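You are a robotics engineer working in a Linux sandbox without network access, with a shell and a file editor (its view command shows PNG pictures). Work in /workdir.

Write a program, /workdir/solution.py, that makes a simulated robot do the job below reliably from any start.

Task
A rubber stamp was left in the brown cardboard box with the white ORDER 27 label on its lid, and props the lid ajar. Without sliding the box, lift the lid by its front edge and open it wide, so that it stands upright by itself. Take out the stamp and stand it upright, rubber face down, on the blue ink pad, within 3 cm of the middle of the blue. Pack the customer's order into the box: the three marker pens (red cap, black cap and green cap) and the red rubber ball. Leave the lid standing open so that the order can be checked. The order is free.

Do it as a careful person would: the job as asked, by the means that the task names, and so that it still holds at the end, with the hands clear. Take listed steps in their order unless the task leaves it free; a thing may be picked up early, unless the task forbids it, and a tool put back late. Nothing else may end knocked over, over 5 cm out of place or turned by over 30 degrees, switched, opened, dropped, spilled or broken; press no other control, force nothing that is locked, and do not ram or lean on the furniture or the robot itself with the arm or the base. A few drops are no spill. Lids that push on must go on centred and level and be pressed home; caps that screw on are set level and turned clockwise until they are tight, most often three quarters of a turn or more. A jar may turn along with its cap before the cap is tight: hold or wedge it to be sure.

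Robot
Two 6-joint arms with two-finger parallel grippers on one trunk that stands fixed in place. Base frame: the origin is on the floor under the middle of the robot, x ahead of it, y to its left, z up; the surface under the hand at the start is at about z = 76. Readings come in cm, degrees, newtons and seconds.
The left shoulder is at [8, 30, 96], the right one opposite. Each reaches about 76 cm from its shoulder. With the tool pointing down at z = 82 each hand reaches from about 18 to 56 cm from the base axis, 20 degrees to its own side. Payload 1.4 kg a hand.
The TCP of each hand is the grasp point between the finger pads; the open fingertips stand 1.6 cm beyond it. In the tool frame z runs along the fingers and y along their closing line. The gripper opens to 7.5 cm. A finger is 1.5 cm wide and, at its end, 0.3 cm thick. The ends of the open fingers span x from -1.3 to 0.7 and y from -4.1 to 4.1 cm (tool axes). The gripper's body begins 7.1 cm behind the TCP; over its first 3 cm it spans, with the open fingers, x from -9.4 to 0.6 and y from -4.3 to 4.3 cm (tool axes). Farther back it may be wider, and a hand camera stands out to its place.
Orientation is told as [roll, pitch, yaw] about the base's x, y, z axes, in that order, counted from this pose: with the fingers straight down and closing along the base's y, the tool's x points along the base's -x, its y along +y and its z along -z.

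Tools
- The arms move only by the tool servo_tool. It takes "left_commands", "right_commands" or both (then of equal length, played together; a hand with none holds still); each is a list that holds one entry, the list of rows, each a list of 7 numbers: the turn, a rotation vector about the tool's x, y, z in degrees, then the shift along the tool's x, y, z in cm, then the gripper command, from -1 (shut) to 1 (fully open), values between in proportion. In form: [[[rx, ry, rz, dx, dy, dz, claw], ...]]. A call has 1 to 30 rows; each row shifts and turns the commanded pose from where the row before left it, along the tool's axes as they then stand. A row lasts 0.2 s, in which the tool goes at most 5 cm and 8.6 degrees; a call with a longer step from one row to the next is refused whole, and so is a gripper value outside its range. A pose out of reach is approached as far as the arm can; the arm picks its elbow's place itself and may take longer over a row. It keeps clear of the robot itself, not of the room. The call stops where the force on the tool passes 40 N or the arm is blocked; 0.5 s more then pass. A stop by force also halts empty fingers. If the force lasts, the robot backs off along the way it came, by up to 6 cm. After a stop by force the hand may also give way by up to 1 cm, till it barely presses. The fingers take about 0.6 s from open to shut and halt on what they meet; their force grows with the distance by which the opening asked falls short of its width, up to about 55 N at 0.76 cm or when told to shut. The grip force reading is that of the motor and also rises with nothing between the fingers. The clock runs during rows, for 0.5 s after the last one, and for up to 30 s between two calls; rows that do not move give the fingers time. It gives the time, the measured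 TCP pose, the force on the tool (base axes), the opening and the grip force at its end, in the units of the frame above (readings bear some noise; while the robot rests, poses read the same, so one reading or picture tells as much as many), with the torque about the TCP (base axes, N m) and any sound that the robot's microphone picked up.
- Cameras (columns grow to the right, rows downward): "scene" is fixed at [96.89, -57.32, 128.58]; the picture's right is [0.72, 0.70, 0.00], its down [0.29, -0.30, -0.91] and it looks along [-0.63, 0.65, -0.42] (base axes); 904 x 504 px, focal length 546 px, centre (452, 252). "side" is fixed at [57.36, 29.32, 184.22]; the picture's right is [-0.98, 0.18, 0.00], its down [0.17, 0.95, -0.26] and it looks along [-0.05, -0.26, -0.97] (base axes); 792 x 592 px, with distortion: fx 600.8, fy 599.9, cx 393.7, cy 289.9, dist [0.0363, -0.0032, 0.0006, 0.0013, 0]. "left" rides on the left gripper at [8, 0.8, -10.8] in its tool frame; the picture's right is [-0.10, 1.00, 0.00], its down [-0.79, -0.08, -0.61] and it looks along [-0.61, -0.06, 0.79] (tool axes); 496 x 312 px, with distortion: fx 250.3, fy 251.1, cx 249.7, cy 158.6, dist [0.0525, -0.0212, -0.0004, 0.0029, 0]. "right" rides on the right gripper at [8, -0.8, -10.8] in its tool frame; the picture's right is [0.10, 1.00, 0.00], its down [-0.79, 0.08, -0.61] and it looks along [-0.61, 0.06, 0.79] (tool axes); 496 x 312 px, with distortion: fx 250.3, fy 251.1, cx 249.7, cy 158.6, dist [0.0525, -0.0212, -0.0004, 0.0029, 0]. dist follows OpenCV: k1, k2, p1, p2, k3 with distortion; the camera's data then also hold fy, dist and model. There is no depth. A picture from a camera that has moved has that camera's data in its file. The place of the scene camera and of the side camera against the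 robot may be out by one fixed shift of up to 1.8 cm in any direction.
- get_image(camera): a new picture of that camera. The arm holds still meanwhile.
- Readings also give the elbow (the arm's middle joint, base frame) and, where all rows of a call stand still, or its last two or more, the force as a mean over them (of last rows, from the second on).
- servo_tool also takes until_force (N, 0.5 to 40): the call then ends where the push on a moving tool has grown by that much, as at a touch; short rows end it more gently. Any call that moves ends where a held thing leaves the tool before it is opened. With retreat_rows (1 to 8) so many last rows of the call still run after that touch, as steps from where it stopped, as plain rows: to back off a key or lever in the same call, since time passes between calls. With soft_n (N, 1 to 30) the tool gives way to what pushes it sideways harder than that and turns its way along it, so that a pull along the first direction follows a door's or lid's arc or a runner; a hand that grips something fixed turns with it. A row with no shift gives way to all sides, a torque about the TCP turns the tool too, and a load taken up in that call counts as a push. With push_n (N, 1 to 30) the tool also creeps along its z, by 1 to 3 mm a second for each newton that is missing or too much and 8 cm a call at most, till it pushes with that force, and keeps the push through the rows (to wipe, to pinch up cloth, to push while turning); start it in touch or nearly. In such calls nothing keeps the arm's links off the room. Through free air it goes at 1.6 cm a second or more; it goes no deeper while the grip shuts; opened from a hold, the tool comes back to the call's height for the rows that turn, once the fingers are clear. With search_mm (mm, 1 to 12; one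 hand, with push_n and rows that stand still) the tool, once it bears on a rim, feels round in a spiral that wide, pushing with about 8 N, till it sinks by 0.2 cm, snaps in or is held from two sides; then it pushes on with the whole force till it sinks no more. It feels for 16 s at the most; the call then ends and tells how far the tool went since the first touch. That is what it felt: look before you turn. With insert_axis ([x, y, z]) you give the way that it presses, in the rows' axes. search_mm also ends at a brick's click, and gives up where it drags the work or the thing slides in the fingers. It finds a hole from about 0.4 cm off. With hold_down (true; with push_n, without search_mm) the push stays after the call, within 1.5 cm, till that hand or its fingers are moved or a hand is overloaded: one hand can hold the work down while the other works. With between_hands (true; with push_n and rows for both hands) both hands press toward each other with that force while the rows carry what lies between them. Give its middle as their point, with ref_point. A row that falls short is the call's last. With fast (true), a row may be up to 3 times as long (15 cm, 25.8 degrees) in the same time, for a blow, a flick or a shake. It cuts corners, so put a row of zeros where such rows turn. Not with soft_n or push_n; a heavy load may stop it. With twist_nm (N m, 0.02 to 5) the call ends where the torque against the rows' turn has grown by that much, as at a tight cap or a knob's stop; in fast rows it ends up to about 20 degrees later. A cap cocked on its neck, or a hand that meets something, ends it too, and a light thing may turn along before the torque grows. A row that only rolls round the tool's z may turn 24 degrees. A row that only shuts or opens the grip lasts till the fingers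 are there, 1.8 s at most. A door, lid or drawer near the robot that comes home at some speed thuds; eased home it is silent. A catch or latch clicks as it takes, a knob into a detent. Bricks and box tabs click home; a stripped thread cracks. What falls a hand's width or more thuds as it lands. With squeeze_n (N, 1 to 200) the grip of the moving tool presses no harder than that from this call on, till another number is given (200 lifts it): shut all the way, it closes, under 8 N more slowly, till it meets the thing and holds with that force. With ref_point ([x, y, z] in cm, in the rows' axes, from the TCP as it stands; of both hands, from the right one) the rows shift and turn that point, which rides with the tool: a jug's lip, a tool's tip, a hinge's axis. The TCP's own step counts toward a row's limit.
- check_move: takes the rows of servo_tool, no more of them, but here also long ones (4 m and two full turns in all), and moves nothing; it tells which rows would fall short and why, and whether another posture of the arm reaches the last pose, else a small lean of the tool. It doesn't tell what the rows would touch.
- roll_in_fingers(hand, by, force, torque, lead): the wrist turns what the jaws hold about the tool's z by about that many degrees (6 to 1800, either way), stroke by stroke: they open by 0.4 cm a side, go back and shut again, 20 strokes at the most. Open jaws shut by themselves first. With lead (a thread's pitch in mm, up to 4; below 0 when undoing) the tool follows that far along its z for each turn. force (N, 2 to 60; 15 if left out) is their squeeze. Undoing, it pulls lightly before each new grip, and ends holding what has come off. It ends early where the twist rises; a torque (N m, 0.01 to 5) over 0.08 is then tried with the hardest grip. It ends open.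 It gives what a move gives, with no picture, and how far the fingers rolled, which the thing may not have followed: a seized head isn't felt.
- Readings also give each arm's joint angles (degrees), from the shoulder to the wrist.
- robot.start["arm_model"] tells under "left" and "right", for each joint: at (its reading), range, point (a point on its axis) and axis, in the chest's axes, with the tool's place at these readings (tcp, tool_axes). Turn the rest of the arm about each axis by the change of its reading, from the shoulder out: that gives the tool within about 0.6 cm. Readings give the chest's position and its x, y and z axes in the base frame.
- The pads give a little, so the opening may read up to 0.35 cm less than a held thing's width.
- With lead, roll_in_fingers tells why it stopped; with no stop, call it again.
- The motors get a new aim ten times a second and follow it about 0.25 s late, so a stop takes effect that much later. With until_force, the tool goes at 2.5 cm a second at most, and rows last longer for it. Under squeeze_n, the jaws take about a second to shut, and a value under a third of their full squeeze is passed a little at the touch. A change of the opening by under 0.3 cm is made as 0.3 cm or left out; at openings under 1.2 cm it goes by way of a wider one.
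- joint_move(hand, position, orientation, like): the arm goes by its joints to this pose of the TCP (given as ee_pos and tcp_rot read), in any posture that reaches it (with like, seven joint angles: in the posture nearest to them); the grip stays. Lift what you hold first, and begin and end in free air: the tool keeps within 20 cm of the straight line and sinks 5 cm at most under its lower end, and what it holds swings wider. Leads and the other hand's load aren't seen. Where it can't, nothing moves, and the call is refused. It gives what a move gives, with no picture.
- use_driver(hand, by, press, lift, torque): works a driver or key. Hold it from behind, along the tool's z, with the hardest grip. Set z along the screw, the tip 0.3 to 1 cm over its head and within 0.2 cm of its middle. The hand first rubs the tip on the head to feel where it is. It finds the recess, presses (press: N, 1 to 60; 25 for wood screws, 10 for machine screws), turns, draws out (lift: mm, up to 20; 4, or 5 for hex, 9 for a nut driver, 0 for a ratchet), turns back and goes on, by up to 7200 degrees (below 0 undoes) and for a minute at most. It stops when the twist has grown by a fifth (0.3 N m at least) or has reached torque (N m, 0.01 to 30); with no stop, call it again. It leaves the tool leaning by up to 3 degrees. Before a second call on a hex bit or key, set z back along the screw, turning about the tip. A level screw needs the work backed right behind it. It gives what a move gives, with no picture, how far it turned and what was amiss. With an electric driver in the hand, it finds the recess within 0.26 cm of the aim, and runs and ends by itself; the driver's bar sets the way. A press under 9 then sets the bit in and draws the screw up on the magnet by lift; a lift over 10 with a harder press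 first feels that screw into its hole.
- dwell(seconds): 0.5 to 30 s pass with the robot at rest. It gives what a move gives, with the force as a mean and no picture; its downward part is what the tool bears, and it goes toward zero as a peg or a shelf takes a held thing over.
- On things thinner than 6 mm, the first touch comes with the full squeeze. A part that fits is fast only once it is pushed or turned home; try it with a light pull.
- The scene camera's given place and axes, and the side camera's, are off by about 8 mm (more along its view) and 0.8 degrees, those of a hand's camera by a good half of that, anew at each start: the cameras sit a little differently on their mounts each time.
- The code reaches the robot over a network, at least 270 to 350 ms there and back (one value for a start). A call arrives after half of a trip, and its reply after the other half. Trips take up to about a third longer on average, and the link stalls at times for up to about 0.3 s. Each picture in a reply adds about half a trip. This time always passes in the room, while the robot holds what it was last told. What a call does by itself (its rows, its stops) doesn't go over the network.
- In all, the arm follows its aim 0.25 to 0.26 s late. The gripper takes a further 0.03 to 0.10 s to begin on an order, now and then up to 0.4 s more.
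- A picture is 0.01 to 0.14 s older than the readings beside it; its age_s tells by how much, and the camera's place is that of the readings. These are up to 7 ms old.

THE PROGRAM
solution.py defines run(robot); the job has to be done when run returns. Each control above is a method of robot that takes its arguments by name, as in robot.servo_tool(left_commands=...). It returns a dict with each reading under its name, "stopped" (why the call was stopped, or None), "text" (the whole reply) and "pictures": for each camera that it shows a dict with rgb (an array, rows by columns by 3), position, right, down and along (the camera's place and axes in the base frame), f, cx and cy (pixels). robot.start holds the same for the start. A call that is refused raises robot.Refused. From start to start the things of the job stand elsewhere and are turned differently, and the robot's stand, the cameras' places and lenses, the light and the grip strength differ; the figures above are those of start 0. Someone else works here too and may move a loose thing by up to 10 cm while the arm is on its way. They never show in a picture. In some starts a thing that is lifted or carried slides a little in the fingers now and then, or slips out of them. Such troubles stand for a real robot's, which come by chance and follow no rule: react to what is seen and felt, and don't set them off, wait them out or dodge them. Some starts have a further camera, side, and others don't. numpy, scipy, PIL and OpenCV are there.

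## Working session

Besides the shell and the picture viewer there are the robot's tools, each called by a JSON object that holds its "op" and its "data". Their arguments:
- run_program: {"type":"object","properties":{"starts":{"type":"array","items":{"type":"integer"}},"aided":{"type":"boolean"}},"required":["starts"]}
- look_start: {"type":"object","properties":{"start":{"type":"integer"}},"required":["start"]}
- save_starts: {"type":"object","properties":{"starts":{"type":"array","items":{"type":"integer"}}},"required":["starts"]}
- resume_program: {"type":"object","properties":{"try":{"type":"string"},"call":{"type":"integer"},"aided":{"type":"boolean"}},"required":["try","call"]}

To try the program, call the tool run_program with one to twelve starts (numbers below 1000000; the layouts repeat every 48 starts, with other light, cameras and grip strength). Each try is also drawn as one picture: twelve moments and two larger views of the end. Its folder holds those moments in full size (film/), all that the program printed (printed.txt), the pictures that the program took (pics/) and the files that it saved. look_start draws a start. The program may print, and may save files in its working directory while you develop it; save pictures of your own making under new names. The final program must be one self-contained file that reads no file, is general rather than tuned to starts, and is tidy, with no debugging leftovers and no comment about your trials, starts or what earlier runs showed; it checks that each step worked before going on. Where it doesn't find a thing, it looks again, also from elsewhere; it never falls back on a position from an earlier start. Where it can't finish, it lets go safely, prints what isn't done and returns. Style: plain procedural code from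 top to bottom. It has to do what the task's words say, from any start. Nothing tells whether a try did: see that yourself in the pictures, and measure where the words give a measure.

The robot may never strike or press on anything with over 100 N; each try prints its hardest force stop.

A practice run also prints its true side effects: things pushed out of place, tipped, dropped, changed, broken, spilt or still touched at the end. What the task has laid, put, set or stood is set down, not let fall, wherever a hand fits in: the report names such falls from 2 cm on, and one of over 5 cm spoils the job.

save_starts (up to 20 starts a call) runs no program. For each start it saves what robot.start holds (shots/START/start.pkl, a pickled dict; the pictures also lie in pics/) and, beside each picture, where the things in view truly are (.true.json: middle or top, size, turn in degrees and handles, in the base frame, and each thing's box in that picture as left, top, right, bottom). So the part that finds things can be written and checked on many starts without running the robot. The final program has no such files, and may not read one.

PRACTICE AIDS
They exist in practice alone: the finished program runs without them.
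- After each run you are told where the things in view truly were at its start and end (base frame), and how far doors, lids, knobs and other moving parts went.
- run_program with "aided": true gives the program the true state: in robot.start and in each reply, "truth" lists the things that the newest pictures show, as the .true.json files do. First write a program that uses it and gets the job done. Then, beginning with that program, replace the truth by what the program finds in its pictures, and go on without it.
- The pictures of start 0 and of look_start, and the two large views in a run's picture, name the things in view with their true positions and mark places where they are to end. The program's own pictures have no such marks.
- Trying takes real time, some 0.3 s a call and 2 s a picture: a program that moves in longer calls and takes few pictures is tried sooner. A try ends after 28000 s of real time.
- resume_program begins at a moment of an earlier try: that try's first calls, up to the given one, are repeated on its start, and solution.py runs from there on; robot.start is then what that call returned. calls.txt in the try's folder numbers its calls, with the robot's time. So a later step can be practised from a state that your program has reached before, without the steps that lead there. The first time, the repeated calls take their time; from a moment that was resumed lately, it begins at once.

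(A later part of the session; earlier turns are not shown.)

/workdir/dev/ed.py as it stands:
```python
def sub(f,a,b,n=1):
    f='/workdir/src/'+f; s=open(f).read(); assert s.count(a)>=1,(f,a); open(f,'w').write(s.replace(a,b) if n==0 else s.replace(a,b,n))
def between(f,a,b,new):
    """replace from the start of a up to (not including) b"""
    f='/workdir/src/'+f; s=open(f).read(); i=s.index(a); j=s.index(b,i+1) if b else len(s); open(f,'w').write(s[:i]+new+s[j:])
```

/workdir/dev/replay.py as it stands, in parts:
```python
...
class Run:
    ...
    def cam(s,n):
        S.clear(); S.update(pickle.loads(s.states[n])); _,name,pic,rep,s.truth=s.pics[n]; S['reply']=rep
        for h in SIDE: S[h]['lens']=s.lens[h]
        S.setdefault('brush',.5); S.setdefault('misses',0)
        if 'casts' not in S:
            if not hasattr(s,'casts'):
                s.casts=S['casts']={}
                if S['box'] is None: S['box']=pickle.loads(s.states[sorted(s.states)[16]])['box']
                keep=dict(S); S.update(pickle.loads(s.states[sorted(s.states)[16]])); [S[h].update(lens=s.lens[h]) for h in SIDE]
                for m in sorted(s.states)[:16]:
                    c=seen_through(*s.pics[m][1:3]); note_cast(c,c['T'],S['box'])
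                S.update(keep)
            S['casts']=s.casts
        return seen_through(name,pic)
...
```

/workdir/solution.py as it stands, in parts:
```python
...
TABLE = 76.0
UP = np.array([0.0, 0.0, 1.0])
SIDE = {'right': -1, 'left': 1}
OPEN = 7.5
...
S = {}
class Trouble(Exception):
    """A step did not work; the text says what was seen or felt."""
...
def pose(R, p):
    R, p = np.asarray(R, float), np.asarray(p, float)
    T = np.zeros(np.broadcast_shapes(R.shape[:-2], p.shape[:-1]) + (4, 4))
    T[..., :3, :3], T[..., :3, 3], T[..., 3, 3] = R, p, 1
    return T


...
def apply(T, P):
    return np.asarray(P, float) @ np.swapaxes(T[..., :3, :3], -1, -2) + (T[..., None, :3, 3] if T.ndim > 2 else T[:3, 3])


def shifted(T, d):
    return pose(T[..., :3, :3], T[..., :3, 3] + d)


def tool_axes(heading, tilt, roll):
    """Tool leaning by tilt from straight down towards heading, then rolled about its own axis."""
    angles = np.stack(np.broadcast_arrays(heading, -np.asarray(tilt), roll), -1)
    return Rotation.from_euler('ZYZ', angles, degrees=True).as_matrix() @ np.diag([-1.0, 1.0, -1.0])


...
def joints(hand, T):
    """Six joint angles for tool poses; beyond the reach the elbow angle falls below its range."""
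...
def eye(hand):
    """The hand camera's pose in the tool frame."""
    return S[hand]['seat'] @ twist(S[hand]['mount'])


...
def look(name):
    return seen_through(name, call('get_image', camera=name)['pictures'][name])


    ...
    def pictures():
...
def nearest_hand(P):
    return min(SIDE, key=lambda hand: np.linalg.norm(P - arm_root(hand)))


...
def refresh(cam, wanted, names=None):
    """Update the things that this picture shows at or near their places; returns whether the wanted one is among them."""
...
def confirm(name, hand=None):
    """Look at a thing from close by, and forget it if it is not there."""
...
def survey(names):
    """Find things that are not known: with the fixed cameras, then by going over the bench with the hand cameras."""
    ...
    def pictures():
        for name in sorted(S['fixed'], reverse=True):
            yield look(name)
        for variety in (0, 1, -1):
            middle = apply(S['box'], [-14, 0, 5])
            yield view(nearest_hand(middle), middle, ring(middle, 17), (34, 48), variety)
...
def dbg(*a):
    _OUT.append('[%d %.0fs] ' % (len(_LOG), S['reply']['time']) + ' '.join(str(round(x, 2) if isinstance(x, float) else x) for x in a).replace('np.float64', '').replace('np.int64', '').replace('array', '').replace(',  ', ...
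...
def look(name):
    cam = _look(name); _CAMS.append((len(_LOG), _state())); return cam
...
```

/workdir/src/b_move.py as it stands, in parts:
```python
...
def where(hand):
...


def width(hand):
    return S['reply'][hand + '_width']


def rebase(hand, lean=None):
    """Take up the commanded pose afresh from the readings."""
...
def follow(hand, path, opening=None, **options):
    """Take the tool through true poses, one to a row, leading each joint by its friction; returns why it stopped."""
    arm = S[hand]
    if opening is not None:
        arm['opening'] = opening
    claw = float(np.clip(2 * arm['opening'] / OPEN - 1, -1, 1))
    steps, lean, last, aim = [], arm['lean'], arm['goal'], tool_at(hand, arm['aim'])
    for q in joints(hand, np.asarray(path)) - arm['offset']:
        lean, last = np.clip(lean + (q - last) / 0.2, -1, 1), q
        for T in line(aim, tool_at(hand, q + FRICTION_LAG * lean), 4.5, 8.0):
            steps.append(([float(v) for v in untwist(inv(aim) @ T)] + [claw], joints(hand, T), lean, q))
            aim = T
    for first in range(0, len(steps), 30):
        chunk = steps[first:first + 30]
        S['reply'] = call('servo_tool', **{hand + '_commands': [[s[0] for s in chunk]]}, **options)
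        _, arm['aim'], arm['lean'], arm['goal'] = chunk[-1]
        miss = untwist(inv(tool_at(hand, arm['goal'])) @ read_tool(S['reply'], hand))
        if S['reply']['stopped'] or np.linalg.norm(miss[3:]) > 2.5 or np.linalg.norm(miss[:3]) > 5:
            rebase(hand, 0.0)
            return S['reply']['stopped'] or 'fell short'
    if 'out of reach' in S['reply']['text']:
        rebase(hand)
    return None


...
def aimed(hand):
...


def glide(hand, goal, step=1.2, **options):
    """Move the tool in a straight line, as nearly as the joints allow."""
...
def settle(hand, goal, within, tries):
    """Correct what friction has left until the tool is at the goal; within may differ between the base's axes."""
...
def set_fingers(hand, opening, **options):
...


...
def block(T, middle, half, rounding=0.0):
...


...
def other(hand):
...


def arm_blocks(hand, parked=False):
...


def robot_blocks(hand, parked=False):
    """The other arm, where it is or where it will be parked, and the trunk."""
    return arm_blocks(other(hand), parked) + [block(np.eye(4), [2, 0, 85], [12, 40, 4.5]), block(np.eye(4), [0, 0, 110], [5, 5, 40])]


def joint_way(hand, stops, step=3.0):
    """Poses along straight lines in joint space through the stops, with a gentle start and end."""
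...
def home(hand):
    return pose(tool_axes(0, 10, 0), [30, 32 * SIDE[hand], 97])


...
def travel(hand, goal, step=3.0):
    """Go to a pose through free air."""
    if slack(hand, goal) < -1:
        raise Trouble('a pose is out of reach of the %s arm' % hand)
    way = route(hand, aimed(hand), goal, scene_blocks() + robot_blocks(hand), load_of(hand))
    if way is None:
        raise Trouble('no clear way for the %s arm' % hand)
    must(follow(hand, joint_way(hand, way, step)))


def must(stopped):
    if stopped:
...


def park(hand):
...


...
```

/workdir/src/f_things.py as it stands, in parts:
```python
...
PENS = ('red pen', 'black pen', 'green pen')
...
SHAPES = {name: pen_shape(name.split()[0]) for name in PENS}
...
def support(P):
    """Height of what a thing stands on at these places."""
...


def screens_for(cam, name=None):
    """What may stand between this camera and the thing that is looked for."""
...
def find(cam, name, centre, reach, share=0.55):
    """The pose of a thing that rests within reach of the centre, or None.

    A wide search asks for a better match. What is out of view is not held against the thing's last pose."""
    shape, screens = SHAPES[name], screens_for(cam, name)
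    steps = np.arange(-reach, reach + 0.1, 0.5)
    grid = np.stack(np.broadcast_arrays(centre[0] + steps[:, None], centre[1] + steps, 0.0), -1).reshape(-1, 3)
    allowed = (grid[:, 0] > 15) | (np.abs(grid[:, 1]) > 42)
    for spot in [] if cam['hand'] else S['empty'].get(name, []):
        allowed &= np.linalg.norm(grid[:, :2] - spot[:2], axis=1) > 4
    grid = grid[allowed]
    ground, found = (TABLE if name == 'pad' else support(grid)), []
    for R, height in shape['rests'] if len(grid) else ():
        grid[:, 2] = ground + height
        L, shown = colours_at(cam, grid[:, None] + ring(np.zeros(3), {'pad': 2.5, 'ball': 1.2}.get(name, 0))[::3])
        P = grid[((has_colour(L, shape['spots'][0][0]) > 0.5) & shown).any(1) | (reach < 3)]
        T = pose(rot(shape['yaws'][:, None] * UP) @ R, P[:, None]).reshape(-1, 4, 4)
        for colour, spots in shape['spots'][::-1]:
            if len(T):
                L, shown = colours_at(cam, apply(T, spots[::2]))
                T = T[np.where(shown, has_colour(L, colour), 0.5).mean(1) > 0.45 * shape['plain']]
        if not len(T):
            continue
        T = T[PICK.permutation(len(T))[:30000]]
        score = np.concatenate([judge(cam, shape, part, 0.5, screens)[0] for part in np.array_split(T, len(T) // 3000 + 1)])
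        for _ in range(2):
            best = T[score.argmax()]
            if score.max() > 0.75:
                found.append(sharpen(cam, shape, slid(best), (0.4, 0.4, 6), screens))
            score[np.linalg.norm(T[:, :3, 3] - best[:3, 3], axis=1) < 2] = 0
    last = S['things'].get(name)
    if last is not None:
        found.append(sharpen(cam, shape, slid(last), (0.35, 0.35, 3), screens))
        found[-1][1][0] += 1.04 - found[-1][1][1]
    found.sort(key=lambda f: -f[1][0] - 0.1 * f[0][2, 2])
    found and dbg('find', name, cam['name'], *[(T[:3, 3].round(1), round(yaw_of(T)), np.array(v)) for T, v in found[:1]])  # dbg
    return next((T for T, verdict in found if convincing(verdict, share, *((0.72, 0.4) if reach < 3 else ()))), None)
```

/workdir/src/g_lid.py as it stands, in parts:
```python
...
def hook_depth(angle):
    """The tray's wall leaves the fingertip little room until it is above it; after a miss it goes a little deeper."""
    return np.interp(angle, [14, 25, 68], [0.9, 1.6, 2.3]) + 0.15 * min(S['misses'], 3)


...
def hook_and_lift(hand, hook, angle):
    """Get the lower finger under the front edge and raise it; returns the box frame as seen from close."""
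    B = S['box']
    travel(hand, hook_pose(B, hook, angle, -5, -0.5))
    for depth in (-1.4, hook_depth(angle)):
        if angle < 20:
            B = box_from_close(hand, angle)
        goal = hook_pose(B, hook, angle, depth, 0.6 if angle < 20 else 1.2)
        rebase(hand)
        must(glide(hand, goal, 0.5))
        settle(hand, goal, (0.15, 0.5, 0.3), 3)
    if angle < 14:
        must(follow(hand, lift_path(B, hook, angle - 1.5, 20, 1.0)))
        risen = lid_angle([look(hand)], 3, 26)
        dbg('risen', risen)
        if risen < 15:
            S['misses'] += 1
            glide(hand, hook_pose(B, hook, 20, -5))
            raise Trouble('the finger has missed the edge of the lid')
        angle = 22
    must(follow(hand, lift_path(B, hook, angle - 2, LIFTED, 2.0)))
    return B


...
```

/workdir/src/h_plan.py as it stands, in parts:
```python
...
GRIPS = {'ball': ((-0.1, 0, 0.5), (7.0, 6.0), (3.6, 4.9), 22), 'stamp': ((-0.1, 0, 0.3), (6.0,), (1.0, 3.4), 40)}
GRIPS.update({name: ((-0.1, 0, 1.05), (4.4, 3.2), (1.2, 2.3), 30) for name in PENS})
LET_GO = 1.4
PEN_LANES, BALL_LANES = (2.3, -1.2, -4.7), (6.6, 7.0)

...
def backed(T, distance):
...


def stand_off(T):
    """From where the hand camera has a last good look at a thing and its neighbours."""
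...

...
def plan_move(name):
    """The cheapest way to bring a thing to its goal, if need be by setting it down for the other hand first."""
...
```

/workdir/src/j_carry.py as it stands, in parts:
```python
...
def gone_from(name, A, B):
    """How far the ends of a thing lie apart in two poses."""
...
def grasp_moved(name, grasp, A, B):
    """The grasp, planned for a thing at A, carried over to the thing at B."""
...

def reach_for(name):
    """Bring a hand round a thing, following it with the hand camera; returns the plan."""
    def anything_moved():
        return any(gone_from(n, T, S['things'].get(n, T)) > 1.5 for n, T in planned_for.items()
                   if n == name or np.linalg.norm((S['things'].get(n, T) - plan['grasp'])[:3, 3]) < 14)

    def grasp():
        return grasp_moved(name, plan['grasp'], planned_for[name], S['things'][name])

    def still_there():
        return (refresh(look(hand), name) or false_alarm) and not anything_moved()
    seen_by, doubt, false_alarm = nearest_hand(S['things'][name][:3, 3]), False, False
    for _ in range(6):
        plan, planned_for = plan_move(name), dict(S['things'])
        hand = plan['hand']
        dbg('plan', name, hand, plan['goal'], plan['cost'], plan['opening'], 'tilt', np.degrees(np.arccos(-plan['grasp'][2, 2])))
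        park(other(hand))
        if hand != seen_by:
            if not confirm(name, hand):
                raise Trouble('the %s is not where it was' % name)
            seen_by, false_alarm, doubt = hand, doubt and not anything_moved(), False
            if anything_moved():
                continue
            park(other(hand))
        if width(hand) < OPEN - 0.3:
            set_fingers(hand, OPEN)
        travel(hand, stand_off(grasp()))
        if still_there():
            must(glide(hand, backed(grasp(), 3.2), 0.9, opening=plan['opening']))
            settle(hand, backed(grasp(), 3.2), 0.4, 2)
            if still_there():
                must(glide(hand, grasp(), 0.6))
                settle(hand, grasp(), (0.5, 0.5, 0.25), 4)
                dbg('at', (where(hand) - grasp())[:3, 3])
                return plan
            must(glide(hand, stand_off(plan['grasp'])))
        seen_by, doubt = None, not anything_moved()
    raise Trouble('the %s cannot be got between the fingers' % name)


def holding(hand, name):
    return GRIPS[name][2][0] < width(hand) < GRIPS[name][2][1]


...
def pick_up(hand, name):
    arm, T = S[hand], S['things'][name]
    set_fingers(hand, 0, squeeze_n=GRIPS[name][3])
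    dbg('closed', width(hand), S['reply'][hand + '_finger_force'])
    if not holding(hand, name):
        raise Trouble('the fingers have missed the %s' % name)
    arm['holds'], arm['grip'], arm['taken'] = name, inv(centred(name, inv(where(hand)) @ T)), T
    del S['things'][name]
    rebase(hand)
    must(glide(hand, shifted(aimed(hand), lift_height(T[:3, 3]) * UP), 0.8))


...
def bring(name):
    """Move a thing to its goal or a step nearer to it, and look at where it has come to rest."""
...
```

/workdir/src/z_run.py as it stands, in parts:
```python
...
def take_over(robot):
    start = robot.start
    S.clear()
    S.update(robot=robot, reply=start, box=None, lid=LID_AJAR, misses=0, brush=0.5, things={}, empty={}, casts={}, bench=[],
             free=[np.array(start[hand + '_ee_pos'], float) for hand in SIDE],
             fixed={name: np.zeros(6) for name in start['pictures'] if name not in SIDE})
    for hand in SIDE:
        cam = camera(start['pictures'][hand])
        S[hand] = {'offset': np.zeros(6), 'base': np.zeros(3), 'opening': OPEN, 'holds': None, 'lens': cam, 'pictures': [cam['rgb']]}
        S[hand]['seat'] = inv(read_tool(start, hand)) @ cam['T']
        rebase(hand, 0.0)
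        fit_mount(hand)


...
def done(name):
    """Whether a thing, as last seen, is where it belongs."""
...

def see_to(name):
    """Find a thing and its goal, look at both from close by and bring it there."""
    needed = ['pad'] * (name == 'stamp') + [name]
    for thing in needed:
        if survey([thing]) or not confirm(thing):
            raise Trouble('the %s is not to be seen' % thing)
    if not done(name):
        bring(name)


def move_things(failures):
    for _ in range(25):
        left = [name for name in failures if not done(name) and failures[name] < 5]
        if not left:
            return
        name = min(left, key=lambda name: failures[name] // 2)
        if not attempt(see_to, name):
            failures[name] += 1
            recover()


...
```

```bash
cd /workdir; python - <<'E'
exec(open('/workdir/dev/ed.py').read())
sub('b_move.py',"""        if S['reply']['stopped'] or np.linalg.norm(miss[3:]) > 2.5 or np.linalg.norm(miss[:3]) > 5:
            rebase(hand, 0.0)
            return S['reply']['stopped'] or 'fell short'
    if 'out of reach' in S['reply']['text']:
        rebase(hand)
    return None
""","""        short = 'out of reach' in S['reply']['text']
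        if S['reply']['stopped'] or max(np.linalg.norm(miss[3:]), np.linalg.norm(miss[:3]) / 2) > (2.5 if short else 5):
            rebase(hand, 0.0)
            return S['reply']['stopped'] or 'fell short'
    if short:
        rebase(hand)
    return None
""")
sub('b_move.py',"""    return arm_blocks(other(hand), parked) + [block(np.eye(4), [2, 0, 85], [12, 40, 4.5]), block(np.eye(4), [0, 0, 110], [5, 5, 40])]
""","""    return ([(T, half, 1.5) for T, half, _ in arm_blocks(other(hand), parked)]
            + [block(np.eye(4), [2, 0, 85], [12, 40, 4.5]), block(np.eye(4), [0, 0, 110], [5, 5, 40])])
""")
sub('b_move.py',"""    return pose(tool_axes(0, 10, 0), [30, 32 * SIDE[hand], 97])
""","""    \"\"\"The left hand parks farther out, to let the right one reach across.\"\"\"
    return pose(tool_axes(30, 10, 0), [27, 42, 98]) if hand == 'left' else pose(tool_axes(0, 10, 0), [30, -32, 97])
""")
sub('b_move.py',"""    must(follow(hand, joint_way(hand, way, step)))
""","""    must(follow(hand, joint_way(hand, way, step)))
    if np.linalg.norm((where(hand) - goal)[:3, 3]) > 1.5:
        settle(hand, goal, 1.5, 1)
""")
sub('f_things.py',"""    shape, screens = SHAPES[name], screens_for(cam, name)
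""","""    shape, screens, last = SHAPES[name], screens_for(cam, name), S['things'].get(name)
""")
sub('f_things.py',"""    last = S['things'].get(name)
    if last is not None:""","""    if last is not None:""")
sub('f_things.py',"""        for colour, spots in shape['spots'][::-1]:
""","""        if name in PENS and last is not None and reach < 3:
            T = T[T[:, :3, 0] @ last[:3, 0] > 0]
        for colour, spots in shape['spots'][::-1]:
""")
between('j_carry.py',"def reach_for(name):","def holding(hand, name):",'''def reach_for(name):
    """Bring a hand round a thing, following it with the hand camera; returns the plan.

    If the thing seems to have moved, it is looked at from above. Where that shows it in its old place,
    the next approach takes only small corrections from its close pictures."""
    def anything_moved():
        return any(gone_from(n, T, S['things'].get(n, T)) > 1.5 for n, T in planned_for.items()
                   if n == name or np.linalg.norm((S['things'].get(n, T) - plan['grasp'])[:3, 3]) < 14)

    def grasp():
        return grasp_moved(name, plan['grasp'], planned_for[name], S['things'][name])

    def look_from_above():
        if not confirm(name, hand):
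            raise Trouble('the %s is not where it was' % name)

    def still_there():
        seen = refresh(look(hand), name)
        if false_alarm and anything_moved():
            S['things'].update(planned_for)
        return false_alarm or (seen and not anything_moved())
    seen_by, false_alarm = nearest_hand(S['things'][name][:3, 3]), False
    for _ in range(6):
        plan, planned_for = plan_move(name), dict(S['things'])
        hand = plan['hand']
        dbg('plan', name, hand, plan['goal'], plan['cost'], plan['opening'], 'tilt', np.degrees(np.arccos(-plan['grasp'][2, 2])))
        if hand != seen_by:
            seen_by = hand
            look_from_above()
            if anything_moved():
                continue
        park(other(hand))
        if width(hand) < OPEN - 0.3:
            set_fingers(hand, OPEN)
        travel(hand, stand_off(grasp()))
        if still_there():
            must(glide(hand, backed(grasp(), 3.2), 0.9, opening=plan['opening']))
            settle(hand, backed(grasp(), 3.2), 0.4, 2)
            if still_there():
                must(glide(hand, grasp(), 0.6))
                settle(hand, grasp(), (0.5, 0.5, 0.4 if name in PENS else 0.25), 3)
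                dbg('at', (where(hand) - grasp())[:3, 3])
                return plan
            must(glide(hand, stand_off(plan['grasp'])))
        look_from_above()
        false_alarm = gone_from(name, planned_for[name], S['things'][name]) < 1.5
    raise Trouble('the %s cannot be got between the fingers' % name)


''')
sub('j_carry.py',"""    arm, T = S[hand], S['things'][name]
    set_fingers(hand, 0, squeeze_n=GRIPS[name][3])
    dbg('closed', width(hand), S['reply'][hand + '_finger_force'])
    if not holding(hand, name):
""","""    \"\"\"For a pen the fingertips go right down to the surface, and after a miss a little more firmly.\"\"\"
    arm, T = S[hand], S['things'][name]
    if name in PENS:
        gap = apply(where(hand), FINGERTIPS)[:, 2].min() - support(T[:3, 3])
        must(glide(hand, shifted(aimed(hand), -(max(gap, 0) + 0.1 + 0.4 * min(S['misses'][name], 2)) * UP), 0.4))
    set_fingers(hand, 0, squeeze_n=GRIPS[name][3])
    dbg('closed', width(hand), S['reply'][hand + '_finger_force'], 'tips', apply(where(hand), FINGERTIPS)[:, 2].min() - TABLE)
    if not holding(hand, name):
        S['misses'][name] += 1
""")
sub('h_plan.py',"""LET_GO = 1.4
""","""FINGERTIPS, LET_GO = ((0.7, 0, 1.65), (-0.6, 0, 1.65)), 1.4
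""")
sub('g_lid.py',"min(S['misses'], 3)","min(S['misses']['lid'], 3)")
sub('g_lid.py',"S['misses'] += 1","S['misses']['lid'] += 1")
sub('z_run.py',"misses=0,","misses=dict.fromkeys(SHAPES, 0),")
between('z_run.py',"def see_to(name):","def move_things(",'''def locate(name):
    """Find a thing and make sure of it from close by."""
    for _ in range(4):
        if survey([name]):
            break
        if confirm(name):
            return
    raise Trouble('the %s is not to be seen' % name)


def see_to(name):
    if name == 'stamp':
        locate('pad')
    locate(name)
    if not done(name):
        bring(name)


''')
sub('z_run.py',"failures[name] < 5","failures[name] < 7")
sub('z_run.py',"for _ in range(25):","for _ in range(35):")
E
sed -i "s/S.setdefault('misses',0)/S['misses']=dict.fromkeys(SHAPES,0)/" dev/replay.py; grep -n "misses" dev/*.py | head; sh dev/build.sh; python -c "
import solution as s, numpy as np
s.S.update(left={'base':np.zeros(3),'offset':np.zeros(6)}); print(s.joints('left',s.home('left')))"; sed -n 1,60p dev/t18.py
```

```text
dev/replay.py:33:        S.setdefault('brush',.5); S['misses']=dict.fromkeys(SHAPES,0)
dev/t17.py:5:    B=setup(s); S['box']=shifted(B,[dx,0,0]); S['misses']=0
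[ 29.76  -6.27 109.6   66.66  -0.04  -0.24]
# t18.py dx starts : plan the whole job with everything dx farther
exec(open('/workdir/dev/t_plan.py').read().split("if __name__")[0])
dx=float(sys.argv[1])
for s in [int(a) for a in sys.argv[2:]]:
    setup(s); B=S['box']=shifted(S['box'],[dx,0,0]); S['things']={n:shifted(T,[dx,0,0]) for n,T in S['things'].items()}; S['bench']=[T[:3,3] for T in S['things'].values()]
    t0=time.time(); o=f'{s} {B[:2,3].round()} '
    S['lid']=92; S['things']['stamp']=B@level(-12.6,0,-90,6.3)
    for name in ('stamp',)+ORDER:
        o+=name[:3]+' '
        for k in range(3):
            try: p=plan_move(name)
            except Trouble as e: o+=f'FAIL'; S['things'].pop(name); break
            S['things'][name]=p['target']; Q=inv(B)@p['target']
            o+=f"{p['hand'][0]}{p['cost']:.0f}"+(f"({Q[0,3]:.0f},{Q[1,3]:.0f},{(yaw_of(Q)+90)%180-90:.0f})" if p['goal']=='tray' else '')
            if p['goal']!='bench': break
        o+='; '
    print(o,'%.0fs'%(time.time()-t0),flush=True)
```

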